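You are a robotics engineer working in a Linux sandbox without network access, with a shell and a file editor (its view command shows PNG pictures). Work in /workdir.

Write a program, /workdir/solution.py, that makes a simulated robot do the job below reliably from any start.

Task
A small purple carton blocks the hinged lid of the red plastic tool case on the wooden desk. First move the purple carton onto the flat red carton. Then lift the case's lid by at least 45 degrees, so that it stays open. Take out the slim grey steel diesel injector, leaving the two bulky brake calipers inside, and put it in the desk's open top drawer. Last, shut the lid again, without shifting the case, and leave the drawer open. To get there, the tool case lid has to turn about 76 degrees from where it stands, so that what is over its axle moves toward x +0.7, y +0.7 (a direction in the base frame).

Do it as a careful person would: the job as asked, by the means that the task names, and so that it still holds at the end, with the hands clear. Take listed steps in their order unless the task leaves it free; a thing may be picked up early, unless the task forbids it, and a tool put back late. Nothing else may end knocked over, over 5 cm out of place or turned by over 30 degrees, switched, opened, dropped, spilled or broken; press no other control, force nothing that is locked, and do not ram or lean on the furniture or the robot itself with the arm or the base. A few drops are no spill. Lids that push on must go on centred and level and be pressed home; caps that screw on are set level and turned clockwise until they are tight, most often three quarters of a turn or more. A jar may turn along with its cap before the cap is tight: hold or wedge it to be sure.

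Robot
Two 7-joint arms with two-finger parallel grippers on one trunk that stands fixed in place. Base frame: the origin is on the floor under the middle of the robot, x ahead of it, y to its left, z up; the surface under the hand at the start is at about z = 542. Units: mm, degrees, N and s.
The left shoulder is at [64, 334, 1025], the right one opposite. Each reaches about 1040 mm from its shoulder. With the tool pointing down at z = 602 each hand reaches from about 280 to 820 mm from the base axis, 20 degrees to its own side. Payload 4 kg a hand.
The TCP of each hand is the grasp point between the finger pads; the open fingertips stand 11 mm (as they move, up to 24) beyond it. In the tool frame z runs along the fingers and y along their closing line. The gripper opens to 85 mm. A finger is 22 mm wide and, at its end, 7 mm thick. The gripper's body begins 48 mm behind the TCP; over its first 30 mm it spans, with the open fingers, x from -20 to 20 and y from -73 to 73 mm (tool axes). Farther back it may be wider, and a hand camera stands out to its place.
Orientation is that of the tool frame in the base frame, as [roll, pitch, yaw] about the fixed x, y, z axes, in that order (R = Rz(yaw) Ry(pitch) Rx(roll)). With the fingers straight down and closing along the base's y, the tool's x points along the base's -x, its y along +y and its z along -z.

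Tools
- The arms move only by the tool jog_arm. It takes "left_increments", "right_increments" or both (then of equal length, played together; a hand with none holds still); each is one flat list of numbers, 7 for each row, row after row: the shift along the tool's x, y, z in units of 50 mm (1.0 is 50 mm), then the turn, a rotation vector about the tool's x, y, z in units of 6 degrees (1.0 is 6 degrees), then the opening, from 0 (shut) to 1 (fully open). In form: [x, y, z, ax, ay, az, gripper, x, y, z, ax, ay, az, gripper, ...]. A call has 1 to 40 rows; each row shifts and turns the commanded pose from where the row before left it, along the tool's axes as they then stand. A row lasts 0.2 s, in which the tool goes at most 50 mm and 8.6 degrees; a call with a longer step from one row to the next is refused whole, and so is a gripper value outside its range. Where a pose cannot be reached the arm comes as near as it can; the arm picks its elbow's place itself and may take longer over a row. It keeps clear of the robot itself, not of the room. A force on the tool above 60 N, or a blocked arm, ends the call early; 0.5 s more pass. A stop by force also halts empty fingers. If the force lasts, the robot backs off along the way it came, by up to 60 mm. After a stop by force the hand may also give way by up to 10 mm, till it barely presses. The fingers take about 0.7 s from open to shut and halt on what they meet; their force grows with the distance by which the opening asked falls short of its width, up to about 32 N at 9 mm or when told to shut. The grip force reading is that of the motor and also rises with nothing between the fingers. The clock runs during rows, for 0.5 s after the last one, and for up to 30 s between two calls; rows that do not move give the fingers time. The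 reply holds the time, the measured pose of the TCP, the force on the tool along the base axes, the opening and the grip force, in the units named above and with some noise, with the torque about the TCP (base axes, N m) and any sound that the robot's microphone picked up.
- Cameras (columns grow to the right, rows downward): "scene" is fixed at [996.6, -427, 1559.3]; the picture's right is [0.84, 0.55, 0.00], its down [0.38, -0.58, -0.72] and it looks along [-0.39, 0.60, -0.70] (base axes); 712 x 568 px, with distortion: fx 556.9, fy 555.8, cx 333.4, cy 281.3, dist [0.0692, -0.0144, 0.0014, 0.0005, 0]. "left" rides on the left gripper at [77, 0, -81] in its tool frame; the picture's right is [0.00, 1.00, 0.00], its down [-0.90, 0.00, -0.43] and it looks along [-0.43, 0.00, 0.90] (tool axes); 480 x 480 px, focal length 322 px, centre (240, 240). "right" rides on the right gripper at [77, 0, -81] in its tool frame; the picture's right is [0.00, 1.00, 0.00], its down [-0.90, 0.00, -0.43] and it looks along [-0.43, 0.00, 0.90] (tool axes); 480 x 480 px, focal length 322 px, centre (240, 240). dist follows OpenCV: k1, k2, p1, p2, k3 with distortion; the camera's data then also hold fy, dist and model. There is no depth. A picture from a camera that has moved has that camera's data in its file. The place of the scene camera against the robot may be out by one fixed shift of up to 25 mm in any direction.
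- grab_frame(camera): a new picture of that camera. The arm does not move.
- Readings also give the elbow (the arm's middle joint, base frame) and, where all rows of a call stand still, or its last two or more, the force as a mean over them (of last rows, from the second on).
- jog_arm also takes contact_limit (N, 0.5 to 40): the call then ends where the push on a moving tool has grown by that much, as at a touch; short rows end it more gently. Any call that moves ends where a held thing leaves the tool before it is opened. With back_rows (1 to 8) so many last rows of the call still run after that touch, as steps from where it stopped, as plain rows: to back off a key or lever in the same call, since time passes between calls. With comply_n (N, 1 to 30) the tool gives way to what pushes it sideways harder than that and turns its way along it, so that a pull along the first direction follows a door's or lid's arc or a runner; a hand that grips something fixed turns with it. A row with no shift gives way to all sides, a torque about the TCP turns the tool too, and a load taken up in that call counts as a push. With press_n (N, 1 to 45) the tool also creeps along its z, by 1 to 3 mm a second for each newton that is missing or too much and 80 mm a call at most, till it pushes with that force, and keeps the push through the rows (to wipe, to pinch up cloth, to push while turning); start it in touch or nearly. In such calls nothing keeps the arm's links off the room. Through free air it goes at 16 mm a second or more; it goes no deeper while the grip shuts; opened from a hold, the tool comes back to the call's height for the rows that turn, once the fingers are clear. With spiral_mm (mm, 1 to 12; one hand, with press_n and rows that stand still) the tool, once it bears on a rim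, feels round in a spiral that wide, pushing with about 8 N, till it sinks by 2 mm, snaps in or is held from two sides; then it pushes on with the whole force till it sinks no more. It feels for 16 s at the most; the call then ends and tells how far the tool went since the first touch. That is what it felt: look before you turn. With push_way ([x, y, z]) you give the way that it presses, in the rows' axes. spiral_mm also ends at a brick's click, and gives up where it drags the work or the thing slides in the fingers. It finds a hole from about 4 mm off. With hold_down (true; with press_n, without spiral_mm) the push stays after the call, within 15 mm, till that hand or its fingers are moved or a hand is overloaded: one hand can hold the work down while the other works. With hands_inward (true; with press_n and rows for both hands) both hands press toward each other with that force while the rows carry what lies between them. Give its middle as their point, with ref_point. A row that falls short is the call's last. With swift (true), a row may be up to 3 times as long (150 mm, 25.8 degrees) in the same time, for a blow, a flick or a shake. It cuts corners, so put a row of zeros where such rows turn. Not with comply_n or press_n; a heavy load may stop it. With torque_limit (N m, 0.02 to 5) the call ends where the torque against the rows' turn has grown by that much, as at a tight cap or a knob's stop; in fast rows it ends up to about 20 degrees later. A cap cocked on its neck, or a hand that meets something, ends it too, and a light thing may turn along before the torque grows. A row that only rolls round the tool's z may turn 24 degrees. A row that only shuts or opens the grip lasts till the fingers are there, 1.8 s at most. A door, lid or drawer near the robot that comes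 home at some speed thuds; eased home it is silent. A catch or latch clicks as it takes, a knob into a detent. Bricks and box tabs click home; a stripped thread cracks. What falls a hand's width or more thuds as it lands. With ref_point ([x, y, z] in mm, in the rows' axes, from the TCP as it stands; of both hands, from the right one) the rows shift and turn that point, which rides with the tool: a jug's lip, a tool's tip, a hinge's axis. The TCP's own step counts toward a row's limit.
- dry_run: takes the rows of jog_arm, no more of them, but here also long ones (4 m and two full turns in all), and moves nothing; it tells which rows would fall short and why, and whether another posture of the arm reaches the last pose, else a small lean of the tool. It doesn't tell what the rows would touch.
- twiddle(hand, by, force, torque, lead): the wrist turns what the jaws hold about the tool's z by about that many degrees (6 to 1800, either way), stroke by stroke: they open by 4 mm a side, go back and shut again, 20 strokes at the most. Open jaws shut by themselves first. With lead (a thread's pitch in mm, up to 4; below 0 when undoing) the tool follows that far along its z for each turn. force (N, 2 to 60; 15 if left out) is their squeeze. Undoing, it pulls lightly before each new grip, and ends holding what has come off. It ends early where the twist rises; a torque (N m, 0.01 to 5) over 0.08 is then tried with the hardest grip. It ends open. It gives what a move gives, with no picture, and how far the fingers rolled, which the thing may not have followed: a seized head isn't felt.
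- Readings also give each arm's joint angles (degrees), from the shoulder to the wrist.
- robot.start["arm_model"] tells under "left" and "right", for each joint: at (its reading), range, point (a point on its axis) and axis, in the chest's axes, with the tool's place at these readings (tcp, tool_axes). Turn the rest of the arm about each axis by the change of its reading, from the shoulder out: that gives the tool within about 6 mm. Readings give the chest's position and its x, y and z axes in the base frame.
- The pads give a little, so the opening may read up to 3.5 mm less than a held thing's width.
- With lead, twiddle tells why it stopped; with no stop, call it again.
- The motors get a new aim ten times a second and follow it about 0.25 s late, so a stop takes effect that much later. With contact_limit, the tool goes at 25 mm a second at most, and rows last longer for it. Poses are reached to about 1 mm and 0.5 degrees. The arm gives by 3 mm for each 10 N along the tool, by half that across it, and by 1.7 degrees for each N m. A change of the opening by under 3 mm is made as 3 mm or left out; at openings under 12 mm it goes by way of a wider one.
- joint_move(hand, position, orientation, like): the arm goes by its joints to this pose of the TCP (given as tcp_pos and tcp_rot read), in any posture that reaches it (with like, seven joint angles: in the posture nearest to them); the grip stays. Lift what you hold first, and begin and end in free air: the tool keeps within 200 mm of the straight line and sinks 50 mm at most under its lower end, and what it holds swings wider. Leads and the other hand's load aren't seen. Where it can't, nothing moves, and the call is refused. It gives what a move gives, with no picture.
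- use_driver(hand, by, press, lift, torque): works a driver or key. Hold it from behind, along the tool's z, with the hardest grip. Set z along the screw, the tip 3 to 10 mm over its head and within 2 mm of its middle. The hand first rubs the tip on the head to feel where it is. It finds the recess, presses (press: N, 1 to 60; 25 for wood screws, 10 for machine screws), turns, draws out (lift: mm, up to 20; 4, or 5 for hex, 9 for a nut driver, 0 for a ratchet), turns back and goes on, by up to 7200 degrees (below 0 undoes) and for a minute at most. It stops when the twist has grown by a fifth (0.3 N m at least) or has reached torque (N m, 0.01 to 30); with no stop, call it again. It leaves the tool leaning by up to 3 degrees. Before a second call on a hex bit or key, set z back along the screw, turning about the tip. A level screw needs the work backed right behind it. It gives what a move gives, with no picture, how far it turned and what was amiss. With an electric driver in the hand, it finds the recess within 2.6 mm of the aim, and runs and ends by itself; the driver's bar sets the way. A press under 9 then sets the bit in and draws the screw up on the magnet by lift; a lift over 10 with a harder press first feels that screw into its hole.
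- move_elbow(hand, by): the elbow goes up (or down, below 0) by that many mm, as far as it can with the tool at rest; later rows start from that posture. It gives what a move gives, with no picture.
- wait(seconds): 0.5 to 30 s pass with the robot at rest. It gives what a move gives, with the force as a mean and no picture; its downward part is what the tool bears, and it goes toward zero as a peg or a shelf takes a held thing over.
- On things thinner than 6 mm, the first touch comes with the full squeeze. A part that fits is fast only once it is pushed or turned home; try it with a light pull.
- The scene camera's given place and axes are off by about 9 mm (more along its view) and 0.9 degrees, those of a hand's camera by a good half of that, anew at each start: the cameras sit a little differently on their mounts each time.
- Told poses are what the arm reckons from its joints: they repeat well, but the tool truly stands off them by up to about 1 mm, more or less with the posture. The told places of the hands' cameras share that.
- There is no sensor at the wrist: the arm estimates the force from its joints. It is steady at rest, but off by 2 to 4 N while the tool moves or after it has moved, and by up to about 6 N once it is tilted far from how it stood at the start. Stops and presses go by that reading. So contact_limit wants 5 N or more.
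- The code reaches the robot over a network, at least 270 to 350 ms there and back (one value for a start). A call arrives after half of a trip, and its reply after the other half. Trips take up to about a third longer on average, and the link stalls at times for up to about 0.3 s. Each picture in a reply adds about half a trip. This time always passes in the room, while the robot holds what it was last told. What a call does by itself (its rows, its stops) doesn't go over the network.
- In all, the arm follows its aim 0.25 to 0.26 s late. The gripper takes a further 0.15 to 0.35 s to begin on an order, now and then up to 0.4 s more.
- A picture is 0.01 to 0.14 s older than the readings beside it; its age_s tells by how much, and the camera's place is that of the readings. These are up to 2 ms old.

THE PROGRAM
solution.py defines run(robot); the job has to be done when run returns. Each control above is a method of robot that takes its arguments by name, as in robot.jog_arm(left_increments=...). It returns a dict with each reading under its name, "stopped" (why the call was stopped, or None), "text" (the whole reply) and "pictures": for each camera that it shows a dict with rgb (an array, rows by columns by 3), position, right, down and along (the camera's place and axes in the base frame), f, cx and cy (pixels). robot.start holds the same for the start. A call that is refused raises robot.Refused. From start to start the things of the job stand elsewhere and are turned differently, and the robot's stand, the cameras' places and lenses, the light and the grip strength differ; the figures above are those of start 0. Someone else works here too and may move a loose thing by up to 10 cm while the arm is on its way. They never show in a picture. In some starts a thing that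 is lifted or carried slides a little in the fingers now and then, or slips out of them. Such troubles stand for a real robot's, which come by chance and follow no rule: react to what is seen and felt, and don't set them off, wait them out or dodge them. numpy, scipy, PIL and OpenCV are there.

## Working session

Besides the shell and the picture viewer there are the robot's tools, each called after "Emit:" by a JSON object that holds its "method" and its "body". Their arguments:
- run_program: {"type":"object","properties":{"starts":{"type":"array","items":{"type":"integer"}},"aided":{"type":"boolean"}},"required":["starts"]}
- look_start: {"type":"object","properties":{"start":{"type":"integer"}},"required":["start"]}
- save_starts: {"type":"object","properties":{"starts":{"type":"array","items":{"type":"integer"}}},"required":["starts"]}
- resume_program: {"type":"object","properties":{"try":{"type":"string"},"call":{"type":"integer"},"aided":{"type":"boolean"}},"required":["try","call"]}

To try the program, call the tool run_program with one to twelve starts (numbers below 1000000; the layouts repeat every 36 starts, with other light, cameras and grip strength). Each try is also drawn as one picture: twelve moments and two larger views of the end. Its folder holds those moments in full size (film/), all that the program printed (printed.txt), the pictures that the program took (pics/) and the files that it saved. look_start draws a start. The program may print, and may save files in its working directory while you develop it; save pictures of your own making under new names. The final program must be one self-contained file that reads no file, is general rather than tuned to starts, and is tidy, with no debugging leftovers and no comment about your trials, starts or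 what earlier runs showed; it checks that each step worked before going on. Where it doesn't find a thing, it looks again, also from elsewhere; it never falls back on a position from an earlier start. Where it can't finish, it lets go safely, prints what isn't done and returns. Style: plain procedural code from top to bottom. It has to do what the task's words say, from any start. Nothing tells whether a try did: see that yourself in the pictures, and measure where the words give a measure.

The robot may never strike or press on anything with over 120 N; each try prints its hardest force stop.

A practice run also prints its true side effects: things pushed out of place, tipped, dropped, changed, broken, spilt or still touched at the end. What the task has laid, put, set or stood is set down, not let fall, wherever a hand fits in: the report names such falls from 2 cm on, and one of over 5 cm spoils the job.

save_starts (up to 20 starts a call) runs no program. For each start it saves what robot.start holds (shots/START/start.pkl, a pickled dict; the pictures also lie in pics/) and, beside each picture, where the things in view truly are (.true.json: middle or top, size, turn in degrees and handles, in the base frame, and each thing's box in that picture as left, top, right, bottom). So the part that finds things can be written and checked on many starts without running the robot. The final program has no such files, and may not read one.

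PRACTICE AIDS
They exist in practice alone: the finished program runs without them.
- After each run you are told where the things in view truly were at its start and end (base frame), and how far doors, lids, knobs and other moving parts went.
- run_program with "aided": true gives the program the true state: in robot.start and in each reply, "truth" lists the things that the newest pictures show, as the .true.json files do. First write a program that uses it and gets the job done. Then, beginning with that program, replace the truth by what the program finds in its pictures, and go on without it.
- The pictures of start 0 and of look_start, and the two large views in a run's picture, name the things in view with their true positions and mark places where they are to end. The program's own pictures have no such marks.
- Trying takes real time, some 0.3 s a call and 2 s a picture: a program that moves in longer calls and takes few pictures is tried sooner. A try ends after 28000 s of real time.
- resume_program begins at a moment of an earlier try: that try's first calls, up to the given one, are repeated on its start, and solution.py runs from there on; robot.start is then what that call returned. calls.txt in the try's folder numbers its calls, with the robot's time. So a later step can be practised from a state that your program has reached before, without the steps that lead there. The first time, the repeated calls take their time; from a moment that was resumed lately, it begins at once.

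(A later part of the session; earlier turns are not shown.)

View /tmp/m.png

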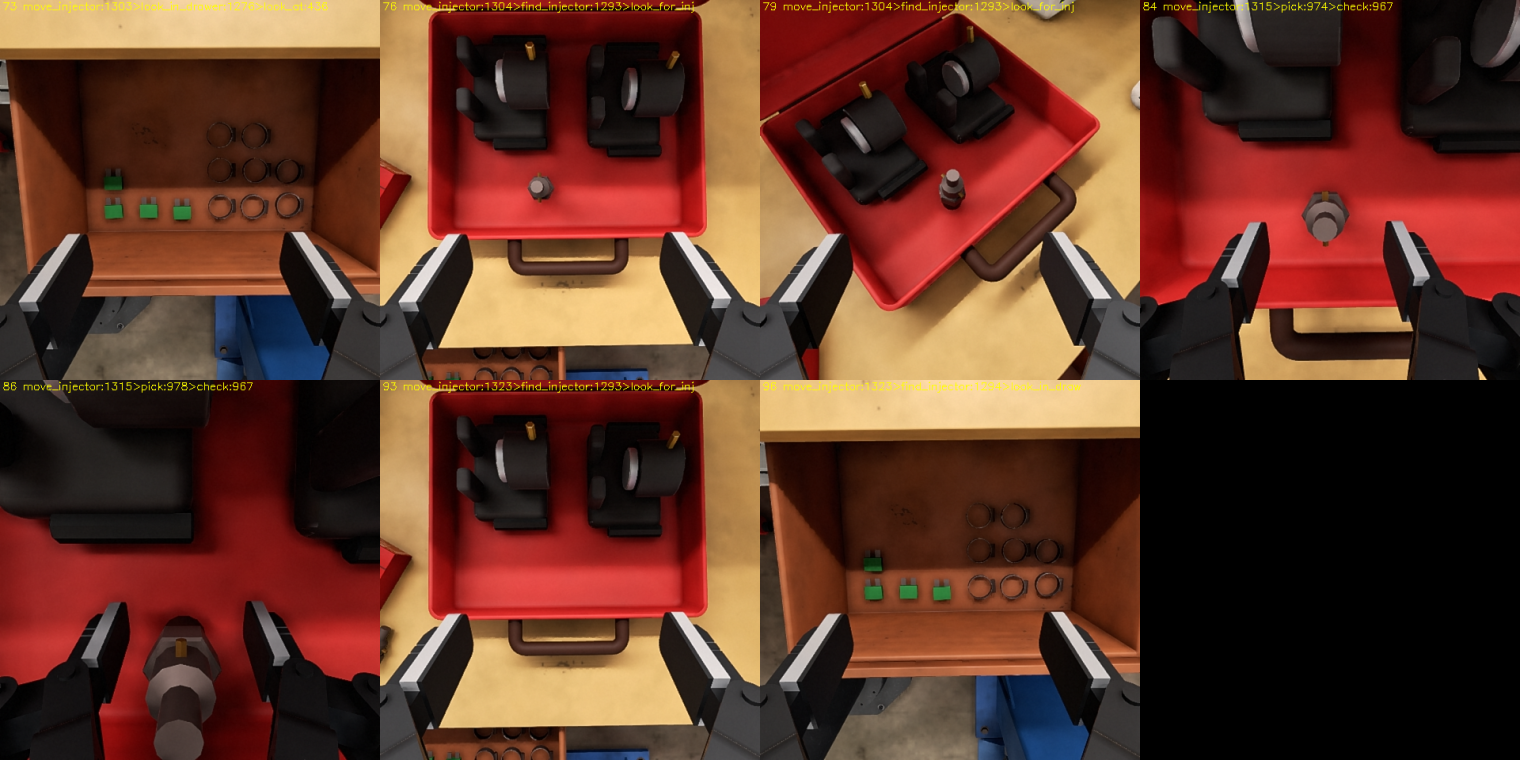

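```bash
cd /workdir && cat src/p2_vision.py
```

```text
# ---------------------------------------------------------------- pictures

def mounted(pose, mount):
    """A camera's told pose, corrected by a shift and a turn in its own axes."""
    return placed(pose, mount[:3]), pose[1] @ turn(mount[3:], 1.0)


def project(view, points, pose=None):
    """The pixels of those points that lie in front of the camera."""
    ahead = local(pose or view.pose, points)
    ahead = ahead[ahead[:, 2] > 20.0]
    return view.centre + view.focal * ahead[:, :2] / ahead[:, 2:]


def on_level(view, mask, height):
    """Where the rays through a mask's pixels come down to a height."""
    rays = view.rays[mask] @ view.pose[1].T
    return view.pose[0] + rays * (height - view.pose[0][2]) / np.minimum(rays[:, 2:], -0.05)


def disc(radius):
    return cv2.getStructuringElement(cv2.MORPH_ELLIPSE, (2 * int(radius) + 1,) * 2)


def grown(mask, radius):
    return cv2.dilate(mask.astype(np.uint8), disc(radius)) > 0


def blobs(mask, least):
    """The connected parts of a mask with at least so many pixels, the largest first."""
    solid = cv2.morphologyEx(mask.astype(np.uint8), cv2.MORPH_OPEN, disc(1))
    _, labels, stats, _ = cv2.connectedComponentsWithStats(solid)
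    areas = stats[1:, cv2.CC_STAT_AREA]
    return [labels == 1 + index for index in np.argsort(-areas) if areas[index] >= least]


def filled(view, pixels):
    mask = np.zeros(view.rays.shape[:2], np.uint8)
    if len(pixels):
        cv2.fillConvexPoly(mask, cv2.convexHull(np.round(pixels).astype(np.int32)), 1)
    return mask > 0


def silhouette(view, *shapes):
    """The mask of the pixels covered by convex shapes, each given as points."""
    return np.any([filled(view, project(view, points)) for points in shapes], 0)


def colour_cast(rgb, fingers):
    """The camera's cast, from the grey fingers."""
    value = rgb.max(2)
    grey = rgb[~grown(~fingers, 20) & (value > 25) & (value < 235) & (rgb.min(2) > 0.65 * value)]
    return np.median(grey / grey.mean(1, keepdims=True), 0) if len(grey) > 500 else np.ones(3, np.float32)


def make_view(job, hand, shot):
    """A hand camera's picture, sorted into masks by colour; `hidden` is what the fingers cover."""
    rgb = cv2.GaussianBlur(shot["rgb"].astype(np.float32), (0, 0), 0.7)
    shape = rgb.shape[:2]
    told = np.array(shot["position"], float), np.column_stack([shot["right"], shot["down"], shot["along"]])
    view = SimpleNamespace(told=told, pose=mounted(told, job.mounts.get(hand, np.zeros(6))),
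                           focal=shot["f"], centre=np.array([shot["cx"], shot["cy"]]) - 0.5)
    rays = np.dstack([*(np.indices(shape)[::-1] - view.centre[:, None, None]), np.full(shape, view.focal)])
    view.rays = rays / np.linalg.norm(rays, axis=2, keepdims=True)

    view.hidden = np.zeros(shape, bool)
    centres, radii = hand_balls(round(job.now[hand + "_opening"]))
    for centre, radius in zip(local(view.pose, placed(pose_now(job, hand), centres)), radii):
        if centre[2] > radius:
            view.hidden |= centre @ centre - (view.rays @ centre) ** 2 < (radius + 5.0) ** 2

    if hand not in job.casts:
        job.casts[hand] = colour_cast(rgb, view.hidden)
    view.rgb = np.minimum(rgb / job.casts[hand], 255 / job.casts[hand].max())
    hue, saturation, value = cv2.split(cv2.cvtColor(view.rgb, cv2.COLOR_RGB2HSV))
    hue, chroma = wrapped(hue), saturation * value
    view.hidden &= grown(chroma < 45, 3)
    view.red = (hue > -25) & (hue < 11) & ((saturation > 0.4) | (chroma > 45)) & (value > 25)
    view.brown = (hue >= 11) & (hue < 26) & (saturation > 0.5) & (value > 15)
    view.wood = (hue >= 26) & (hue < 65) & (saturation > 0.25) & (value > 0.5 * np.percentile(value, 95))
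    view.glare = (saturation < 0.25) & (value > 0.9 * np.percentile(value, 95))
    tinted = (hue > -118) & (hue < -30) & ((saturation > 0.35) | (chroma > 35)) & (value > 20) & ~view.hidden
    purple = [part for part in blobs(tinted, 60) if (part & (hue < -70) & (value > 50)).sum() > 40]
    view.purple = filled(view, np.argwhere(np.any(purple, 0))[:, ::-1])
    return view


def picture(job, hand):
    return make_view(job, hand, job.robot.grab_frame(camera=hand)["pictures"][hand])


# ---------------------------------------------------------------- fitting outlines

def clue(view, inside, outside, unknown=False):
    """+1 where a pixel shows the thing, -1 where it shows something behind it, else 0."""
    return (inside.astype(np.float32) - outside) * ~(view.hidden | unknown)


def enclosed(sums, pixels):
    """The sum of a clue within the convex outline of the pixels, from its running sums along the rows."""
    if len(pixels) < 3:
        return 0.0
    hull = pixels[cv2.convexHull(pixels.astype(np.float32), returnPoints=False)[:, 0]]
    top = hull[:, 1].argmin()
    hull = np.vstack([hull[top:], hull[:top + 1]])
    bottom = hull[:, 1].argmax()
    levels = np.clip(hull[:, 1], 0, len(sums) - 1)
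    levels = np.sort(np.r_[levels, np.ceil(levels[0]):levels[bottom]])
    rows = (levels[1:] + levels[:-1]) / 2
    right, left = (map_coordinates(sums, [rows, np.interp(rows, side[:, 1], side[:, 0]) - 0.5], order=1, mode="nearest")
                   for side in (hull[:bottom + 1], hull[bottom:][::-1]))
    return np.diff(levels) @ (right - left)


def fit(clues, outlines, guesses, doubt=lambda numbers: 0.0, tries=3):
    """The numbers whose outlines, one for each clue, enclose the most: first by area, then by the edges alone."""
    def loss(numbers, sums):
        return (doubt(numbers) - sum(map(enclosed, sums, outlines(numbers)))) / 100

    for maps in (clues, [one * (grown(one > 0, 5) & grown(one < 0, 5)) for one in clues]):
        sums = [cv2.GaussianBlur(one, (0, 0), 1.0).cumsum(1, dtype=float) for one in maps]
        guesses = sorted(guesses, key=lambda guess: loss(np.array(guess, float), sums))[:tries]
        results = [minimize(loss, guess, (sums,), "L-BFGS-B", options={"eps": 0.01, "ftol": 1e-9, "maxiter": 80}) for guess in guesses]
        guesses = [min(results, key=lambda result: result.fun).x]
    return guesses[0]


def agreement(view, hints, *shapes):
    """From 0 to 1: how well the shapes' silhouette matches a clue, within it and just around it."""
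    mask = silhouette(view, *shapes)
    around = grown(mask, 2 + min(np.sqrt(mask.sum()) / 6, 15)) & ~mask
    hits, misses = hints[mask].clip(0).sum(), (-hints[mask]).clip(0).sum() + hints[around].clip(0).sum()
    return hits / max(hits + misses, mask.sum() / 6, 1)


def corners(box, count=2):
    """A box's corners, or a lattice of more points through it."""
    return placed(box, box[2] * (np.indices((count,) * 3).reshape(3, -1).T * 2 / (count - 1) - 1))


def level_pose(numbers, height):
    return np.array([numbers[0], numbers[1], height]), turn(UP, numbers[2])


@cache
def shell_points(bottom):
    """Points on one half of the case, with its rounded corners and edges."""
    points = []
    for quarter, sweep, bend in product(range(4), range(0, 91, 18), (None, 0, 30, 60, 90)):
        outward = turn(UP, 90 * quarter + sweep)[:, 0]
        middle = np.sign(turn(UP, 90 * quarter + 45)[:, 0]) * (CASE_DEPTH / 2 - CASE_CORNER, CASE_HALF_WIDTH - CASE_CORNER, 0)
        inset, drop = (0, abs(bottom)) if bend is None else CASE_FILLET * (1 - turn(UP, bend)[:2, 0])
        points.append(middle + (CASE_CORNER - inset) * outward + (-CASE_DEPTH / 2, 0, bottom - drop * np.sign(bottom)))
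    return np.array(points)


def case_halves(case, angle):
    return placed(case, shell_points(DESK_TOP - HINGE_HEIGHT)), placed(lid_pose(case, angle), shell_points(LID_THICKNESS))


# ---------------------------------------------------------------- seeing the desk and the case

def desk_points(desk):
    return corners(box_in(desk, (0, -DESK_WIDTH, DESK_TOP - DESK_THICKNESS), (DESK_DEPTH, 0, DESK_TOP)), 7)


def see_desk(job, views):
    """The desk's frame, or None. What the views leave open stays as it was known."""
    def outlines(numbers):
        return [project(view, desk_points(level_pose(numbers, 0.0))) for view in views]

    def doubt(numbers):
        return np.sum((numbers[:2] - job.desk[0][:2]) ** 2) if job.desk else 0.0

    clues = [clue(view, view.wood, ~view.wood, view.red | view.purple | view.glare) for view in views]
    guesses = [(*job.desk[0][:2], bearing(job.desk[1][:, 0]))] if job.desk else []
    for view in views:
        for blob, yaw in product(blobs(view.wood, 1000)[:2], range(-90, 91, 15)):
            spread = on_level(view, blob, DESK_TOP) @ turn(UP, yaw)
            corner = turn(UP, yaw) @ (spread[:, 0].min(), spread[:, 1].max(), 0)
            guesses.append((corner[0], corner[1], yaw))
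    if not guesses:
        return None
    desk = level_pose(fit(clues, outlines, guesses, doubt), 0.0)
    return desk if max(agreement(view, one, desk_points(desk)) for view, one in zip(views, clues)) > 0.55 else None


def see_drawer(job, views):
    """How far the drawer stands out, or None."""
    def points(out):
        return corners(box_in(job.desk, (-out - 20, DRAWER_RIGHT - 8, DRAWER_FLOOR), (0, DRAWER_LEFT + 8, DRAWER_FRONT_TOP)))

    clues = [clue(view, view.brown, ~view.brown, view.red | view.wood) for view in views]
    out, = fit(clues, lambda out: [project(view, points(*out)) for view in views], np.arange(100.0, 400.0, 10.0)[:, None])
    return out if max(agreement(view, one, points(out)) for view, one in zip(views, clues)) > 0.55 else None


def case_clue(view):
    return clue(view, view.red, ~view.red, grown(view.purple, 3))


def see_case(job, views):
    """The frame of the shut case, or None."""
    def halves(numbers):
        return np.vstack(case_halves(level_pose(numbers, HINGE_HEIGHT), 0.0))

    clues, yaw = [case_clue(view) for view in views], bearing(job.desk[1][:, 0])
    guesses = [(*placed(job.desk, (x, y, 0))[:2], yaw) for x, y in product(range(250, 520, 40), range(-950, -140, 40))]
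    numbers = fit(clues, lambda numbers: [project(view, halves(numbers)) for view in views], guesses)
    match = max(agreement(view, one, halves(numbers)) for view, one in zip(views, clues))
    return level_pose(numbers, HINGE_HEIGHT) if match > 0.7 else None


def fit_mount(job, hand, views):
    """Fit the camera's mount and the case's place to views of the case. True if they all match."""
    def outlines(numbers):
        halves = case_halves(level_pose(numbers, HINGE_HEIGHT), job.lid)
        return [project(view, half, mounted(view.told, numbers[3:] * MOUNT_PLAY)) for half in halves for view in views]

    clues = [case_clue(view) for view in views]
    guess = np.r_[job.case[0][:2], bearing(job.case[1][:, 0]), np.zeros(6)]
    numbers = fit(2 * clues, outlines, [guess], lambda numbers: 10 * numbers[3:] @ numbers[3:])
    case, mount = level_pose(numbers, HINGE_HEIGHT), numbers[3:] * MOUNT_PLAY
    for view, one in zip(views, clues):
        view.pose = mounted(view.told, mount)
        if agreement(view, one, *case_halves(case, job.lid)) < (0.65 if job.lid else 0.85):
            return False
    job.case, job.mounts[hand] = case, mount
    return True


def see_lid(job, view):
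    """The lid's angle, or None."""
    def lid(numbers):
        return case_halves(job.case, numbers[0])[1]

    hints = case_clue(view) * ~silhouette(view, case_halves(job.case, 0.0)[0])
    numbers = fit([hints], lambda numbers: [project(view, lid(numbers))], [[angle] for angle in range(0, 120, 3)])
    return max(numbers[0], 0.0) if agreement(view, hints, lid(numbers)) > 0.6 else None


# ---------------------------------------------------------------- seeing loose things

def over_desk(job, point):
    x, y, _ = local(job.desk, point)
    return 5 < x < DESK_DEPTH and -DESK_WIDTH < y < -5


def see_carton(job, view, hints, halves, floor):
    """The box on this floor, with one of these half sizes, that matches a clue best, or None."""
    def match(half):
        def box(numbers):
            return *level_pose(numbers, floor + half[2]), half

        found = box(fit([hints], lambda numbers: [project(view, corners(box(numbers)))], guesses))
        return agreement(view, hints, corners(found)) * over_desk(job, found[0]), found

    middles = [on_level(view, part, floor + halves[0][2]).mean(0) for part in blobs(hints > 0, 100)[:8]]
    guesses = [(*middle[:2], yaw) for middle in middles if over_desk(job, middle) for yaw in range(0, 180, 20)]
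    return max([(0.6, None)] + [match(half) for half in halves if guesses], key=lambda entry: entry[0])[1]


def see_purple(job, view, near=None):
    """The purple carton, on the lid, the red carton or the desk, or None. `near` tells which way up it is."""
    if view.purple.sum() < 300:
        return None
    floor = DESK_TOP
    lid = box_in(job.case, (-CASE_DEPTH, -CASE_HALF_WIDTH, 0), (0, CASE_HALF_WIDTH, LID_THICKNESS))
    for support in (job.red, lid):
        middle = on_level(view, view.purple, top_of(support)[2] + 0.7 * PURPLE_SIZE[2]).mean(0)
        if np.all(np.abs(local(support, middle))[:2] < support[2][:2]):
            floor = top_of(support)[2]
    spread = on_level(view, view.purple, floor + PURPLE_SIZE[2])
    printed_sides = silhouette(view, np.vstack([spread, spread - 0.8 * PURPLE_SIZE[2] * UP]))
    halves = [near[2]] if near else [PURPLE_SIZE / 2, PURPLE_SIZE[::-1] / 2]
    return see_carton(job, view, clue(view, view.purple, ~printed_sides), halves, floor)


def red_clue(job, view):
    covered = silhouette(view, corners(handle_box(job.case)), *case_halves(job.case, job.lid)) | view.purple
    on_desk = silhouette(view, desk_points(job.desk), desk_points(job.desk) + RED_SIZE[2] * UP)
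    taped = ~grown(~grown(view.red | view.purple, 14), 14)
    return clue(view, view.red & on_desk, view.wood & ~taped | ~on_desk, grown(covered, 4))


def see_red(job, view):
    """The flat red carton, or None."""
    return see_carton(job, view, red_clue(job, view), [RED_SIZE / 2], DESK_TOP)


def red_in_place(job, view):
    """Whether what shows of the red carton past the held purple one fits the place where it was last seen."""
    hints, mask = red_clue(job, view), silhouette(view, corners(job.red))
    misses = (hints[~grown(~mask, 8)] < 0).sum() + (hints[~grown(mask, 8)] > 0).sum()
    return misses < 0.05 * mask.sum() + (hints[mask] > 0).sum() / 2


def case_opening(job, view):
    return silhouette(view, corners(box_in(job.case, (7 - CASE_DEPTH, 7 - CASE_HALF_WIDTH, 0), (-7, CASE_HALF_WIDTH - 7, 0)), 5))


def see_calipers(job, view):
    """Boxes around the two bulky dark things in the open case."""
    def parts(numbers):
        return [box_in(level_pose(numbers, CASE_FLOOR), *part) for part in CALIPER_PARTS]

    def outlines(numbers):
        return [project(view, np.vstack([corners(part) for part in parts(numbers)]))]

    opening, yaw, boxes = case_opening(job, view), bearing(job.case[1][:, 0]), []
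    guesses = [(*placed(job.case, (x, y, 0))[:2], yaw + swing)
               for x, y, swing in product(range(-200, -49, 25), range(-100, 101, 25), range(0, 180, 45))]
    grey = view.rgb[..., 0] < 1.5 * view.rgb[..., 1] + 4
    hints = clue(view, grey, ~grey / 2, ~opening)
    for _ in range(2):
        numbers = fit([hints], outlines, guesses, tries=6)
        hints[filled(view, *outlines(numbers))] = -0.5
        boxes += parts(numbers)
    return boxes


def dull_clue(view, floor):
    """Positive for small things that have less colour than the floor around them, which lies at this height."""
    chroma = cv2.GaussianBlur(view.rgb[..., 0] - view.rgb[..., 2], (0, 0), 0.8)
    width = int(45.0 * view.focal / max(view.pose[0][2] - floor - 40.0, 80.0))
    ground = cv2.morphologyEx(chroma, cv2.MORPH_CLOSE, np.ones((width | 1,) * 2, np.uint8))
    return np.clip(2.75 - 5 * chroma / np.maximum(ground, 1), -1, 1) * ((ground > 10) & ~view.hidden)


def drawer_floor(job, view):
    """The mask of the drawer's floor as far as it shows."""
    floor, rim = (corners(box_in(job.desk, (-job.drawer_out, DRAWER_RIGHT, height), (150, DRAWER_LEFT, height)), 5)
                  for height in (DRAWER_FLOOR + 20, DRAWER_RIM))
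    return silhouette(view, floor) & silhouette(view, rim) & ~grown(silhouette(view, desk_points(job.desk)), 4)


def injector_clue(job, view, floor):
    """The clue to the injector on one of the floors: in the case, on the desk or in the drawer."""
    if floor == CASE_FLOOR:
        clear = case_opening(job, view)
    elif floor == DESK_TOP:
        clear = silhouette(view, desk_points(job.desk)) & ~silhouette(view, *case_halves(job.case, job.lid))
    else:
        clear = drawer_floor(job, view)
    hints = dull_clue(view, floor) * clear
    others = job.calipers if floor == CASE_FLOOR else [handle_box(job.case), job.red, job.purple]
    hints[grown(silhouette(view, *map(corners, others)), 4) & (hints > 0)] = 0.0
    for part in blobs(hints > 0, 30):
        (red, green, blue), ground = view.rgb[part].mean(0), view.rgb[grown(part, 8) & ~grown(part, 2)].mean(0)
        shadow = blue * ground[0] < red * (ground[2] + 0.03 * ground[0])
        if shadow or green > 1.3 * red or (floor == DESK_TOP and red > 0.85 * ground[0]):
            hints[part] = -1.0
    return np.where(hints == 0, np.float32(-0.2), hints)


def injector_box(numbers, floor):
    """The injector resting on the floor, from its place, the bearing of its length and its tilt from upright."""
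    axes = turn(UP, numbers[2]) @ turn(Y, numbers[3] - 90.0)
    height = max(along * abs(axes[2, 0]) + radius * abs(axes[2, 2]) for along, radius in INJECTOR_PROFILE)
    return np.array([numbers[0], numbers[1], floor + height]), axes, INJECTOR_SIZE / 2


@cache
def injector_points():
    return np.array([(sign * along, *(radius * turn(UP, angle)[:2, 0]))
                     for (along, radius), sign, angle in product(INJECTOR_PROFILE, (-1, 1), range(0, 360, 30))])


def see_injector(job, views, floor):
    """The injector, standing, lying or leaning on this floor, or None."""
    def shape(numbers):
        return placed(injector_box(numbers, floor), injector_points())

    clues, guesses = [injector_clue(job, view, floor) for view in views], []
    stances = [(0, 0)] + list(product(range(0, 360, 20), (45, 70, 90)))
    for view, hints in zip(views, clues):
        for part, stance in product(blobs(hints > 0, 60)[:6], stances):
            middle = on_level(view, part, injector_box((0, 0, *stance), floor)[0][2]).mean(0)
            guesses.append((middle[0], middle[1], *stance))
    if not guesses:
        return None
    numbers = fit(clues, lambda numbers: [project(view, shape(numbers)) for view in views], guesses, tries=6)
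    matches = [agreement(view, hints, shape(numbers)) for view, hints in zip(views, clues)]
    return injector_box(numbers, floor) if max(matches) > 0.7 and min(matches) > 0.45 else None


def floor_under(job, point):
    x, y, _ = local(job.case, point)
    if point[2] < DRAWER_RIM:
        return DRAWER_FLOOR
    return CASE_FLOOR if -CASE_DEPTH < x < 0 and abs(y) < CASE_HALF_WIDTH else DESK_TOP


def follow_injector(job, view, near):
    """The injector in a close view, if it is still turned as it was, or None."""
    def shape(shift):
        return placed(near, injector_points()) + (*shift, 0)

    hints = injector_clue(job, view, floor_under(job, near[0]))
    shift = fit([hints], lambda shift: [project(view, shape(shift))], [(0, 0)], lambda shift: shift @ shift)
    return (near[0] + (*shift, 0), *near[1:]) if agreement(view, hints, shape(shift)) > 0.55 else None


def see_drawer_room(job, view):
    """Spots on the drawer's floor, each with its distance from the nearest wall or thing."""
    coloured = view.rgb[..., 1] > view.rgb[..., 0]
    taken = on_level(view, drawer_floor(job, view) & ((dull_clue(view, DRAWER_FLOOR) > 0.3) | coloured), DRAWER_FLOOR)
    room = []
    for x, y in product(np.arange(40 - job.drawer_out, 0, 20), np.arange(DRAWER_RIGHT + 40, DRAWER_LEFT - 39, 20)):
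        spot = placed(job.desk, (x, y, DRAWER_FLOOR))
        walls = min(x + job.drawer_out, y - DRAWER_RIGHT, DRAWER_LEFT - y)
        gaps = np.r_[np.linalg.norm(taken - spot, axis=1), [walls] * 20]
        room.append((spot, np.sort(gaps)[19]))
    return sorted(room, key=lambda entry: -entry[1])[:40]
```

```bash
cd /workdir && cat src/p1_motion.py; cat src/p9_debug.py
```

```text
# ---------------------------------------------------------------- geometry

def unit(vector):
    return vector / np.linalg.norm(vector)


def turn(axis, angle):
    return cv2.Rodrigues(axis * np.radians(angle))[0]


def turn_between(first, second):
    """The rotation vector (radians, in the first axes) that leads to the second axes."""
    return Rotation.from_matrix(first.T @ second).as_rotvec()


def bearing(vector):
    return np.degrees(np.arctan2(vector[1], vector[0]))


def wrapped(angle, period=360.0):
    return (angle + period / 2) % period - period / 2


def tool_axes(heading, tilt):
    """Fingers tilted from straight down toward the heading, with the camera on the upper side."""
    return turn(UP, heading) @ turn(Y, -tilt) @ turn(X, 180.0)


def shifted(pose, up=0.0, back=0.0):
    """A tool pose, raised and drawn back along its fingers."""
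    return pose[0] + up * UP - back * pose[1][:, 2], pose[1]


def placed(pose, points):
    return pose[0] + np.asarray(points, float) @ pose[1].T


def local(pose, points):
    return (points - pose[0]) @ pose[1]


def box_in(pose, low, high):
    low, high = np.array(low, float), np.array(high, float)
    return placed(pose, (low + high) / 2), pose[1], (high - low) / 2


def top_of(box):
    return box[0] + np.abs(box[1][2]) @ box[2] * UP


def foot_of(box):
    return 2 * box[0] - top_of(box)


def stepped(poses, step, turn_step):
    """Poses at short intervals along the straight lines through the given ones."""
    result = [poses[0]]
    for (start, axes), (end, end_axes) in zip(poses, poses[1:]):
        rotation = np.degrees(turn_between(axes, end_axes))
        count = int(np.ceil(max(np.linalg.norm(end - start) / step, np.linalg.norm(rotation) / turn_step, 1)))
        for part in np.arange(1, count + 1) / count:
            result.append((start + part * (end - start), axes @ turn(rotation, part)))
    return result


def lid_pose(case, angle):
    return case[0], case[1] @ turn(Y, angle)


# ---------------------------------------------------------------- what is in the way

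def shell_boxes(pose, rim, bottom):
    """The four walls and the bottom of one half of the case."""
    low, high, side = min(rim, bottom), max(rim, bottom), CASE_HALF_WIDTH
    plate = sorted((bottom, bottom + 5 * np.sign(rim - bottom)))
    return [box_in(pose, (-CASE_DEPTH, -side, plate[0]), (0, side, plate[1])),
            box_in(pose, (-CASE_DEPTH, -side, low), (5 - CASE_DEPTH, side, high)),
            box_in(pose, (-6, -side, low), (0, side, high)),
            box_in(pose, (-CASE_DEPTH, -side, low), (0, 5 - side, high)),
            box_in(pose, (-CASE_DEPTH, side - 5, low), (0, side, high))]


def handle_box(case):
    return box_in(case, (-CASE_DEPTH - 47, -68, -22), (-CASE_DEPTH, 68, -7))


def obstacles(job, without=()):
    """Boxes to keep out of, as stacked arrays; the parts named in `without` are left out."""
    desk, front, lid = job.desk, -job.drawer_out, lid_pose(job.case, job.lid)
    parts = {
        "desk": [box_in(desk, (0, -DESK_WIDTH, DRAWER_RIM), (DESK_DEPTH, 0, DESK_TOP))],
        "wall": [box_in(desk, (DESK_DEPTH - 20, -2000, 0), (900, 2000, 2500))],
        "shelves": [box_in(desk, (55, 50, 0), (DESK_DEPTH, 1500, 2500))],
        "post": [box_in(desk, (-1100, -720, 0), (-625, -385, 2500))],
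        "bottles": [box_in(desk, (20, -DESK_WIDTH, DESK_TOP), (DESK_DEPTH, -690, 1025))],
        "drawer": [box_in(desk, (front - 24, DRAWER_RIGHT - 30, 500), (front, DRAWER_LEFT + 30, DRAWER_FRONT_TOP)),
                   box_in(desk, (front, DRAWER_LEFT, 500), (200, DRAWER_LEFT + 20, DRAWER_RIM)),
                   box_in(desk, (front, DRAWER_RIGHT - 20, 500), (200, DRAWER_RIGHT, DRAWER_RIM))],
        "case": shell_boxes(job.case, 1, DESK_TOP - HINGE_HEIGHT) + [handle_box(job.case)],
        "lid": shell_boxes(lid, 1, LID_THICKNESS)
               + [box_in(lid, (-CASE_DEPTH - LIP_LENGTH, -45, LIP_UNDERSIDE), (-CASE_DEPTH, 45, LIP_UNDERSIDE + 6))],
        "calipers": job.calipers,
        "purple": [job.purple] if job.purple else [],
        "red": [job.red] if job.red else [],
    }
    boxes = [box for name, part in parts.items() if name not in without for box in part]
    return tuple(np.array(column) for column in zip(*boxes))


def clearance(centres, radii, boxes):
    """The smallest gap between any of the balls and any of the boxes."""
    middles, axes, halves = boxes
    outside = np.abs((centres - middles[:, None]) @ axes) - halves[:, None]
    return (np.linalg.norm(np.maximum(outside, 0), axis=2) - radii).min()


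def fingertip_reach(opening):
    """How far the fingertips stand beyond the TCP."""
    return 24.0 - 13.0 * (opening / WIDE) ** 2.5


@cache
def hand_balls(opening):
    """Centres (tool frame) and radii of balls that cover the gripper and its camera."""
    tip, pad, spread = fingertip_reach(opening), opening / 2, opening / WIDE
    knuckle, crank = np.array([7, pad + 23, tip - 50, 9]), np.array([4, 52 + 7 * spread, -63 - 24 * spread, 14])
    finger = [(7.5, pad + 3.5, tip - 3.5, 3.6), (7, pad + 4.5, tip - 13, 5), (7, pad + 7, tip - 25, 7),
              (6, pad + 12, tip - 37, 9), (13, pad + 7, tip - 45, 8), (11, pad * 0.6 + 10, tip - 62, 10),
              knuckle, (knuckle + crank) / 2, crank, (0, 18, -68, 22)]
    balls = [np.multiply(ball, (x, y, 1, 1)) for ball, x, y in product(finger, (-1, 1), (-1, 1))]
    balls += [(0, 0, -112, 42), (0, 0, -165, 46), (77, 0, -95, 34), (55, 28, -150, 28), (55, -28, -150, 28)]
    return np.array(balls)[:, :3], np.array(balls)[:, 3]


# ---------------------------------------------------------------- arm model and planning

def arm_state(job, hand, joints):
    """The tool's pose, and the joints' points and axes, at these joint angles."""
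    model = job.arms[hand]
    offset, rotation = job.chest
    points, axes = [], []
    for point, axis, angle in zip(model["point"], model["axis"], joints - model["at"]):
        points.append(offset + rotation @ point)
        axes.append(rotation @ axis)
        step = turn(axis, angle)
        offset, rotation = offset + rotation @ (point - step @ point), rotation @ step
    return (offset + rotation @ model["tcp"], rotation @ model["tool_axes"].T), np.array(points), np.array(axes)


def shoulder(job, hand):
    return placed(job.chest, job.arms[hand]["point"][1])


def solve(job, hand, joints, pose):
    """The nearest joint angles that reach the pose, or None if they lie out of range."""
    for _ in range(12):
        (position, axes), points, joint_axes = arm_state(job, hand, joints)
        error = np.r_[pose[0] - position, 300 * axes @ turn_between(axes, pose[1])]
        if np.linalg.norm(error) < 1.0:
            return joints if np.all((JOINT_LOW < joints) & (joints < JOINT_HIGH)) else None
        jacobian = np.vstack([np.cross(joint_axes, position - points).T, 300 * joint_axes.T])
        joints = joints + np.degrees(jacobian.T @ np.linalg.solve(jacobian @ jacobian.T + 100 * np.eye(6), error))
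    return None


def twist_bend_twist(rotation):
    """Both sets of angles about z, y and z again that make up a rotation."""
    first = bearing(rotation[:, 2])
    bend = np.degrees(np.arccos(np.clip(rotation[2, 2], -1, 1)))
    last = bearing((turn(Y, -bend) @ turn(UP, -first) @ rotation)[:, 0])
    return (first, bend, last), (wrapped(first + 180), -bend, wrapped(last + 180))


def mirrored(hand, angles):
    """Joint readings from angles counted about the axes of an arm that points straight up."""
    return np.array(angles) * ([1, 1, -1, 1, -1, 1, -1] if hand == "right" else [-1, 1, 1, 1, 1, 1, 1])


def posture(job, hand, pose, swivel):
    """Joint angles for a pose, with the elbow swung this far from straight up, or None."""
    to_wrist = shifted(pose, back=WRIST_TO_TCP)[0] - shoulder(job, hand)
    span = np.linalg.norm(to_wrist)
    if not UPPER_ARM - FOREARM < span < UPPER_ARM + FOREARM:
        return None
    elbow = np.degrees(np.arccos((span ** 2 - UPPER_ARM ** 2 - FOREARM ** 2) / (2 * UPPER_ARM * FOREARM)))
    lean = np.degrees(np.arccos(to_wrist[2] / span) - np.arcsin(FOREARM * np.sin(np.radians(elbow)) / span))
    upper = turn(to_wrist / span, swivel) @ turn(UP, bearing(to_wrist)) @ turn(Y, lean)
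    wrist = (upper @ turn(Y, elbow)).T @ pose[1] @ turn(UP, 180.0)
    angles = [*min(twist_bend_twist(upper), key=lambda three: abs(three[0]) / 2 + abs(three[2])), elbow,
              *min(twist_bend_twist(wrist), key=lambda three: abs(three[0]) + abs(three[2]) / 2)]
    return solve(job, hand, mirrored(hand, angles), pose)


def arm_clearance(job, hand, joints, opening, boxes):
    pose, points, _ = arm_state(job, hand, joints)
    centres, radii = hand_balls(opening)
    links = np.vstack([np.linspace(points[a], points[b], count) for a, b, count in ((1, 3, 9), (3, 5, 7), (5, 6, 3))])
    return clearance(np.vstack([placed(pose, centres), links]), np.r_[radii, [58] * 16, [46] * 3], boxes)


def lifting_force(job, hand, joints):
    """What the shoulder can lift at the tool besides the arm's own weight."""
    pose, points, axes = arm_state(job, hand, joints)
    levers = np.abs(np.cross([points[3], points[5], pose[0]] - points[1], UP) @ axes[1])
    return (SHOULDER_TORQUE - ARM_WEIGHTS @ levers) / max(levers[2], 1.0)


def rest_posture(job, hand):
    """Folded up high over its own shoulder, out of the other arm's way and clear of the shelves."""
    ahead, boxes = bearing(job.case[0] - shoulder(job, hand)), obstacles(job)
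    postures = [mirrored(hand, [ahead - aside, -22.0, 0, 75, 0, 100, 0]) for aside in (0, 10, 20, 30)]
    return max(postures, key=lambda joints: min(arm_clearance(job, hand, joints, WIDE, boxes), 60.0))


def rehearse(job, plan, boxes):
    """Follow a plan in the model. The last joint angles, or None if the arm would fall short, whip round or hit."""
    joints = plan.first
    for pose in stepped(plan.poses, 20.0, 8.0):
        before, joints = joints, solve(job, plan.hand, joints, pose)
        if joints is None or np.abs(joints - before).max() > 16.0:
            return None
        if arm_clearance(job, plan.hand, joints, plan.opening, boxes) < 1.0:
            return None
    return joints


def route_to(job, hand, goal):
    """Postures that lead through free air to the goal posture, or None."""
    boxes, start, rest = obstacles(job), joints_now(job, hand), rest_posture(job, hand)
    opening = job.opening[hand]
    margin = min(25.0, *(arm_clearance(job, hand, joints, opening, boxes) - 2 for joints in (start, goal)))
    detours = [[], [(start + goal + rest) / 3], [(start + rest) / 2, (goal + rest) / 2], [rest]]
    for size, joint, sign in product((15, 35), np.eye(7)[[0, 1, 3, 5]], (-1, 1)):
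        detours += [[stop + sign * size * joint for stop in detour] for detour in detours[1:3]]
    for detour in detours:
        stops = detour + [goal]
        way = np.vstack([np.linspace(a, b, 2 + int(np.abs(b - a).max() / 3)) for a, b in zip([start] + stops, stops)])
        if all(arm_clearance(job, hand, joints, opening, boxes) >= margin for joints in way):
            return stops
    return None


def option(cost, hand, poses, opening=WIDE, **details):
    return SimpleNamespace(cost=cost, hand=hand, poses=poses, opening=opening, **details)


def workable(job, options, without=(), joints=None, lift=0.0):
    """Yield the options that the arm can follow, the easiest, roomiest and least tried first.

    They are followed from the given joint angles, or else from a posture chosen for their first pose,
    in which the arm can lift with at least the force `lift`.
    """
    boxes, ranked = obstacles(job, without), []
    for plan in options:
        wrists = np.array([shifted(pose, back=WRIST_TO_TCP)[0] for pose in plan.poses])
        span = np.linalg.norm(wrists - shoulder(job, plan.hand), axis=1).max()
        if span > UPPER_ARM + FOREARM - 4:
            continue
        centres, radii = hand_balls(plan.opening)
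        gap = min(clearance(placed(pose, centres), radii, boxes) for pose in plan.poses)
        if gap >= 1.0:
            repeats = sum(np.linalg.norm(plan.poses[0][0] - gate) < 15.0 for gate in job.failed)
            ranked.append((plan.cost + max(span - 690, 0) / 2 + 3 * max(12 - gap, 0) + 15 * repeats, plan))
    ranked = [plan for _, plan in sorted(ranked, key=lambda entry: entry[0])[:200]]
    for swivels, plan in product([(0, 30, -30), (60, -60, 90, -90)] if joints is None else [(None,)], ranked):
        for swivel in swivels:
            plan.first = joints if swivel is None else posture(job, plan.hand, plan.poses[0], swivel)
            if plan.first is None or lifting_force(job, plan.hand, plan.first) < lift:
                continue
            plan.last = rehearse(job, plan, boxes)
            if plan.last is not None and (swivel is None or route_to(job, plan.hand, plan.first)):
                yield plan
                break


def best(job, options, without=(), joints=None, lift=0.0):
    return next(workable(job, options, without, joints, lift), None)


# ---------------------------------------------------------------- moving

def joints_now(job, hand):
    return np.array(job.now[hand + "_joint angles"], float)


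def pose_now(job, hand):
    axes = Rotation.from_euler("xyz", job.now[hand + "_tcp_rot"], degrees=True).as_matrix()
    return np.array(job.now[hand + "_tcp_pos"], float), axes


def send_rows(job, hand, rows, **limits):
    """Play rows of six numbers with the hand's present opening. True if they were cut short."""
    for first in range(0, len(rows), 40):
        flat = [float(number) for row in rows[first:first + 40] for number in (*row, job.opening[hand] / WIDE)]
        job.now = job.robot.jog_arm(**{hand + "_increments": flat}, **limits)
        if job.now["stopped"] or "out of reach" in job.now["text"]:
            return True
    return False


def rows_through(poses, step):
    way = stepped(poses, step, 7.0)
    return [np.r_[local(a, b[0]) / 50, np.degrees(turn_between(a[1], b[1])) / 6] for a, b in zip(way, way[1:])]


def move(job, hand, poses, step=35.0, **limits):
    """Go in straight lines through the poses, `step` mm a row. True if the move was cut short.

    A hand that is held back has its aim taken back too, so that it doesn't go on pushing.
    """
    if send_rows(job, hand, rows_through([pose_now(job, hand), *poses], step), **limits):
        return True
    lag = np.linalg.norm(pose_now(job, hand)[0] - poses[-1][0])
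    if 10.0 < lag < 40.0:
        send_rows(job, hand, rows_through([poses[-1], pose_now(job, hand)], 10.0))
    return lag > 10.0


def feel(job, hand, pose, force=6.0):
    """Creep toward a pose. True if something was touched on the way."""
    return move(job, hand, [pose], step=1.5, contact_limit=force)


def set_grip(job, hand, opening):
    if opening != job.opening[hand]:
        job.opening[hand] = opening
        send_rows(job, hand, np.zeros((2, 6)))


def travel(job, hand, goal):
    """Take the empty hand to a posture by its joints."""
    stops = route_to(job, hand, goal)
    if stops is None:
        raise Unfinished(f"the {hand} arm has no free way")
    for stop in stops:
        start = joints_now(job, hand)
        if np.abs(stop - start).max() < 1.0:
            continue
        for joints in np.linspace(start, stop, 2 + int(np.abs(stop - start)[:6].max() / 60))[1:]:
            position, axes = arm_state(job, hand, joints)[0]
            job.now = job.robot.joint_move(
                hand=hand, position=position.tolist(), like=joints.tolist(),
                orientation=Rotation.from_matrix(axes).as_euler("xyz", degrees=True).tolist())
            if job.now["stopped"]:
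                raise Unfinished(f"the {hand} arm was stopped on its way")


def rest(job, hand):
    if hand not in job.resting:
        travel(job, hand, rest_posture(job, hand))
        job.resting.add(hand)


def begin(job, plan):
    """Put the other arm away and bring the plan's hand to its first pose."""
    for hand in HANDS:
        if hand != plan.hand:
            rest(job, hand)
    job.resting.discard(plan.hand)
    try:
        travel(job, plan.hand, plan.first)
    except (Unfinished, job.robot.Refused):
        job.failed.append(plan.poses[0][0])
        raise
    set_grip(job, plan.hand, plan.opening)


def change_cost(job, hand):
    """What speaks against calling a resting arm to work."""
    return (10.0 if hand in job.resting else 0.0) + (0.0 if hand in job.mounts else 10.0)


def look_at(job, target, distance, slant=20.0, aside=0.0):
    """Take a hand picture of a point, from about this distance, slant and angle off the desk's front."""
    options = []
    for hand, off, view, scale in product(job.mounts or HANDS, range(-80, 61, 20), range(-10, 71, 10), (1.0, 1.25, 1.5)):
        axes = tool_axes(bearing(job.desk[1][:, 0]) + off, view + 17.0)
        position = target - axes @ ([76.0, 0.0, -81.0] + scale * distance * turn(Y, -17.0)[:, 2])
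        cost = change_cost(job, hand) + abs(off - aside) / 3 + abs(view - slant) + 60 * (scale - 1)
        options.append(option(cost, hand, [(position, axes), shifted((position, axes), up=-25.0, back=-10.0)]))
    plan = best(job, options)
    if plan is None:
        raise Unfinished("no hand camera can be brought into place")
    begin(job, plan)
    return picture(job, plan.hand)




# ---- development wrapper
import sys as _sys, pickle as _pickle, time as _time
_run=run
_DROP=True
_pc=place_carton
def place_carton(job,plan,way):
    # practice only: let the carton go part way, to rehearse finding it again
    if _DROP and not hasattr(job,'laid'):
        job.laid=True
        rng=np.random.default_rng(int(abs(job.case[0][0])*1000));h=plan.hand
        w=stepped(way.poses[:2],10.,3.);f=rng.uniform(.45,1.);p=w[int(f*(len(w)-1))]
        move(job,h,[p],step=25.);set_grip(job,h,WIDE);move(job,h,[shifted(p,40,50)],step=20.)
        print('LAID',f);return
    _pc(job,plan,way)
_tr={}
def _wrap(name,thing):
    f=globals()[name]
    def g(job,*a,**k):
        r=f(job,*a,**k);t=_tr.get(thing)
        if name=='see_lid': print('V lid',r and round(r,1),t and t['now'])
        elif name=='fit_mount': print('V mount',r,np.round(job.mounts.get(a[0],0),2),t and np.round(local(job.case,np.array(t['pivot'])),1))
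        elif name=='see_drawer': print('V drawer',r and round(r),t and np.round(local(job.desk,np.array(t['top']))+[18,235,-542],1))
        else:
            x=''
            if r and 'injector' in name: x='case %s yaw %d tilt %d'%(local(job.case,r[0]).round(),wrapped(bearing(r[1][:,0])-bearing(job.case[1][:,0]),180),np.degrees(np.arccos(abs(r[1][2,0]))))
            if t and 'injector' in name: x+=' true %s yaw %d tilt %d'%(local(job.case,np.array(t['centre'])).round(),wrapped(t['yaw']+90-bearing(job.case[1][:,0]),180),t.get('tilt',0))
            if t and 'purple' in name: x='desk %s yaw %d true %s tilt %s half %s'%(local(job.desk,np.array(t['centre'])).round(),bearing(r[1][:,0]) if r else 0,t['yaw'],t.get('tilt'),r and r[2])
            print('V',name,r and r[0].round(),'off',r and t and (r[0]-t['centre']).round(1),x)
        return r
    globals()[name]=g
for _a in (('see_lid','tool case lid'),('fit_mount','tool case lid'),('see_drawer','wooden desk top drawer'),('see_purple','box of stem seals'),('see_red','box of piston rings'),('see_injector','diesel injector'),('follow_injector','diesel injector')): _wrap(*_a)
class _Log:
    def __init__(s,r):
        s.r=r;s.start=r.start;s.Refused=r.Refused;s.n=0;s.last=r.start;s.pics=[];s.calls=[];s.t=_time.process_time()
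    def __getattr__(s,name):
        f=getattr(s.r,name)
        def g(**kw):
            st=[];fr=_sys._getframe(1);job=None
            while fr and fr.f_code.co_name!='run':
                st.append('%s:%d'%(fr.f_code.co_name,fr.f_lineno));job=job or fr.f_locals.get('job');fr=fr.f_back
            s.n+=1
            try: r=f(**kw)
            except s.Refused as e:
                print(s.n,name,st[::-1],'REFUSED',e);raise
            tag='>'.join(x for x in st[::-1] if x.split(':')[0] not in('send_rows','move','picture','travel','<listcomp>'))
            if name=='grab_frame':
                p=dict(r['pictures'][kw['camera']]);p['png']=cv2.imencode('.png',p.pop('rgb'))[1]
                p.update(hand=kw['camera'],n=s.n,tag=tag,truth=r.get('truth'),now={k:v for k,v in s.last.items() if k not in('pictures','truth','arm_model')},
                         job={k:(type(v)(v) if isinstance(v,(dict,set)) else v) for k,v in vars(job).items() if k not in('robot','now','arms')})
                _tr.clear();_tr.update({t['name']:t for t in r.get('truth') or [] if t['name']!='wooden desk top drawer' or 'top' in t})
                s.pics.append(p);print(s.n,'pic',kw['camera'],tag)
            else:
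                h=kw.get('hand') or next((k.split('_')[0] for k in kw if k.endswith('_increments')),'right')
                ex=''
                q=np.array(r[h+'_joint angles'])
                if name=='joint_move': ex='dq %.1f'%np.abs(q-kw['like']).max()
                elif name=='jog_arm':
                    p,R=pose_now(job,h);qq=joints_now(job,h)
                    for row in np.reshape(kw[h+'_increments'],(-1,7)):
                        p=p+R@row[:3]*50;R=R@turn(row[3:6],6.);qq=solve(job,h,qq,(p,R)) if qq is not None else None
                    ex='err %.1f dq %s'%(np.linalg.norm(p-r[h+'_tcp_pos']),'-' if qq is None else '%.1f'%np.abs(q-qq).max())
                s.last=r
                print(s.n,'t%.0f'%r['clock'],name[:3],h[0],tag,np.round(r[h+'_tcp_pos']).astype(int),'F',np.round(r[h+'_force'],1),'o',r[h+'_opening'],r[h+'_finger_force'],ex,*[l for l in r['text'].split('\n') if 'heard' in l],('STOP '+r['stopped']) if r['stopped'] else '')
            return r
        return g
def run(robot):
    L=_Log(robot)
    try: _run(L)
    finally:
        st={k:v for k,v in robot.start.items()}
        _pickle.dump((st,L.pics),open('log.pkl','wb'));print('cpu %.0f'%(_time.process_time()-L.t));print(' '*3000)
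```

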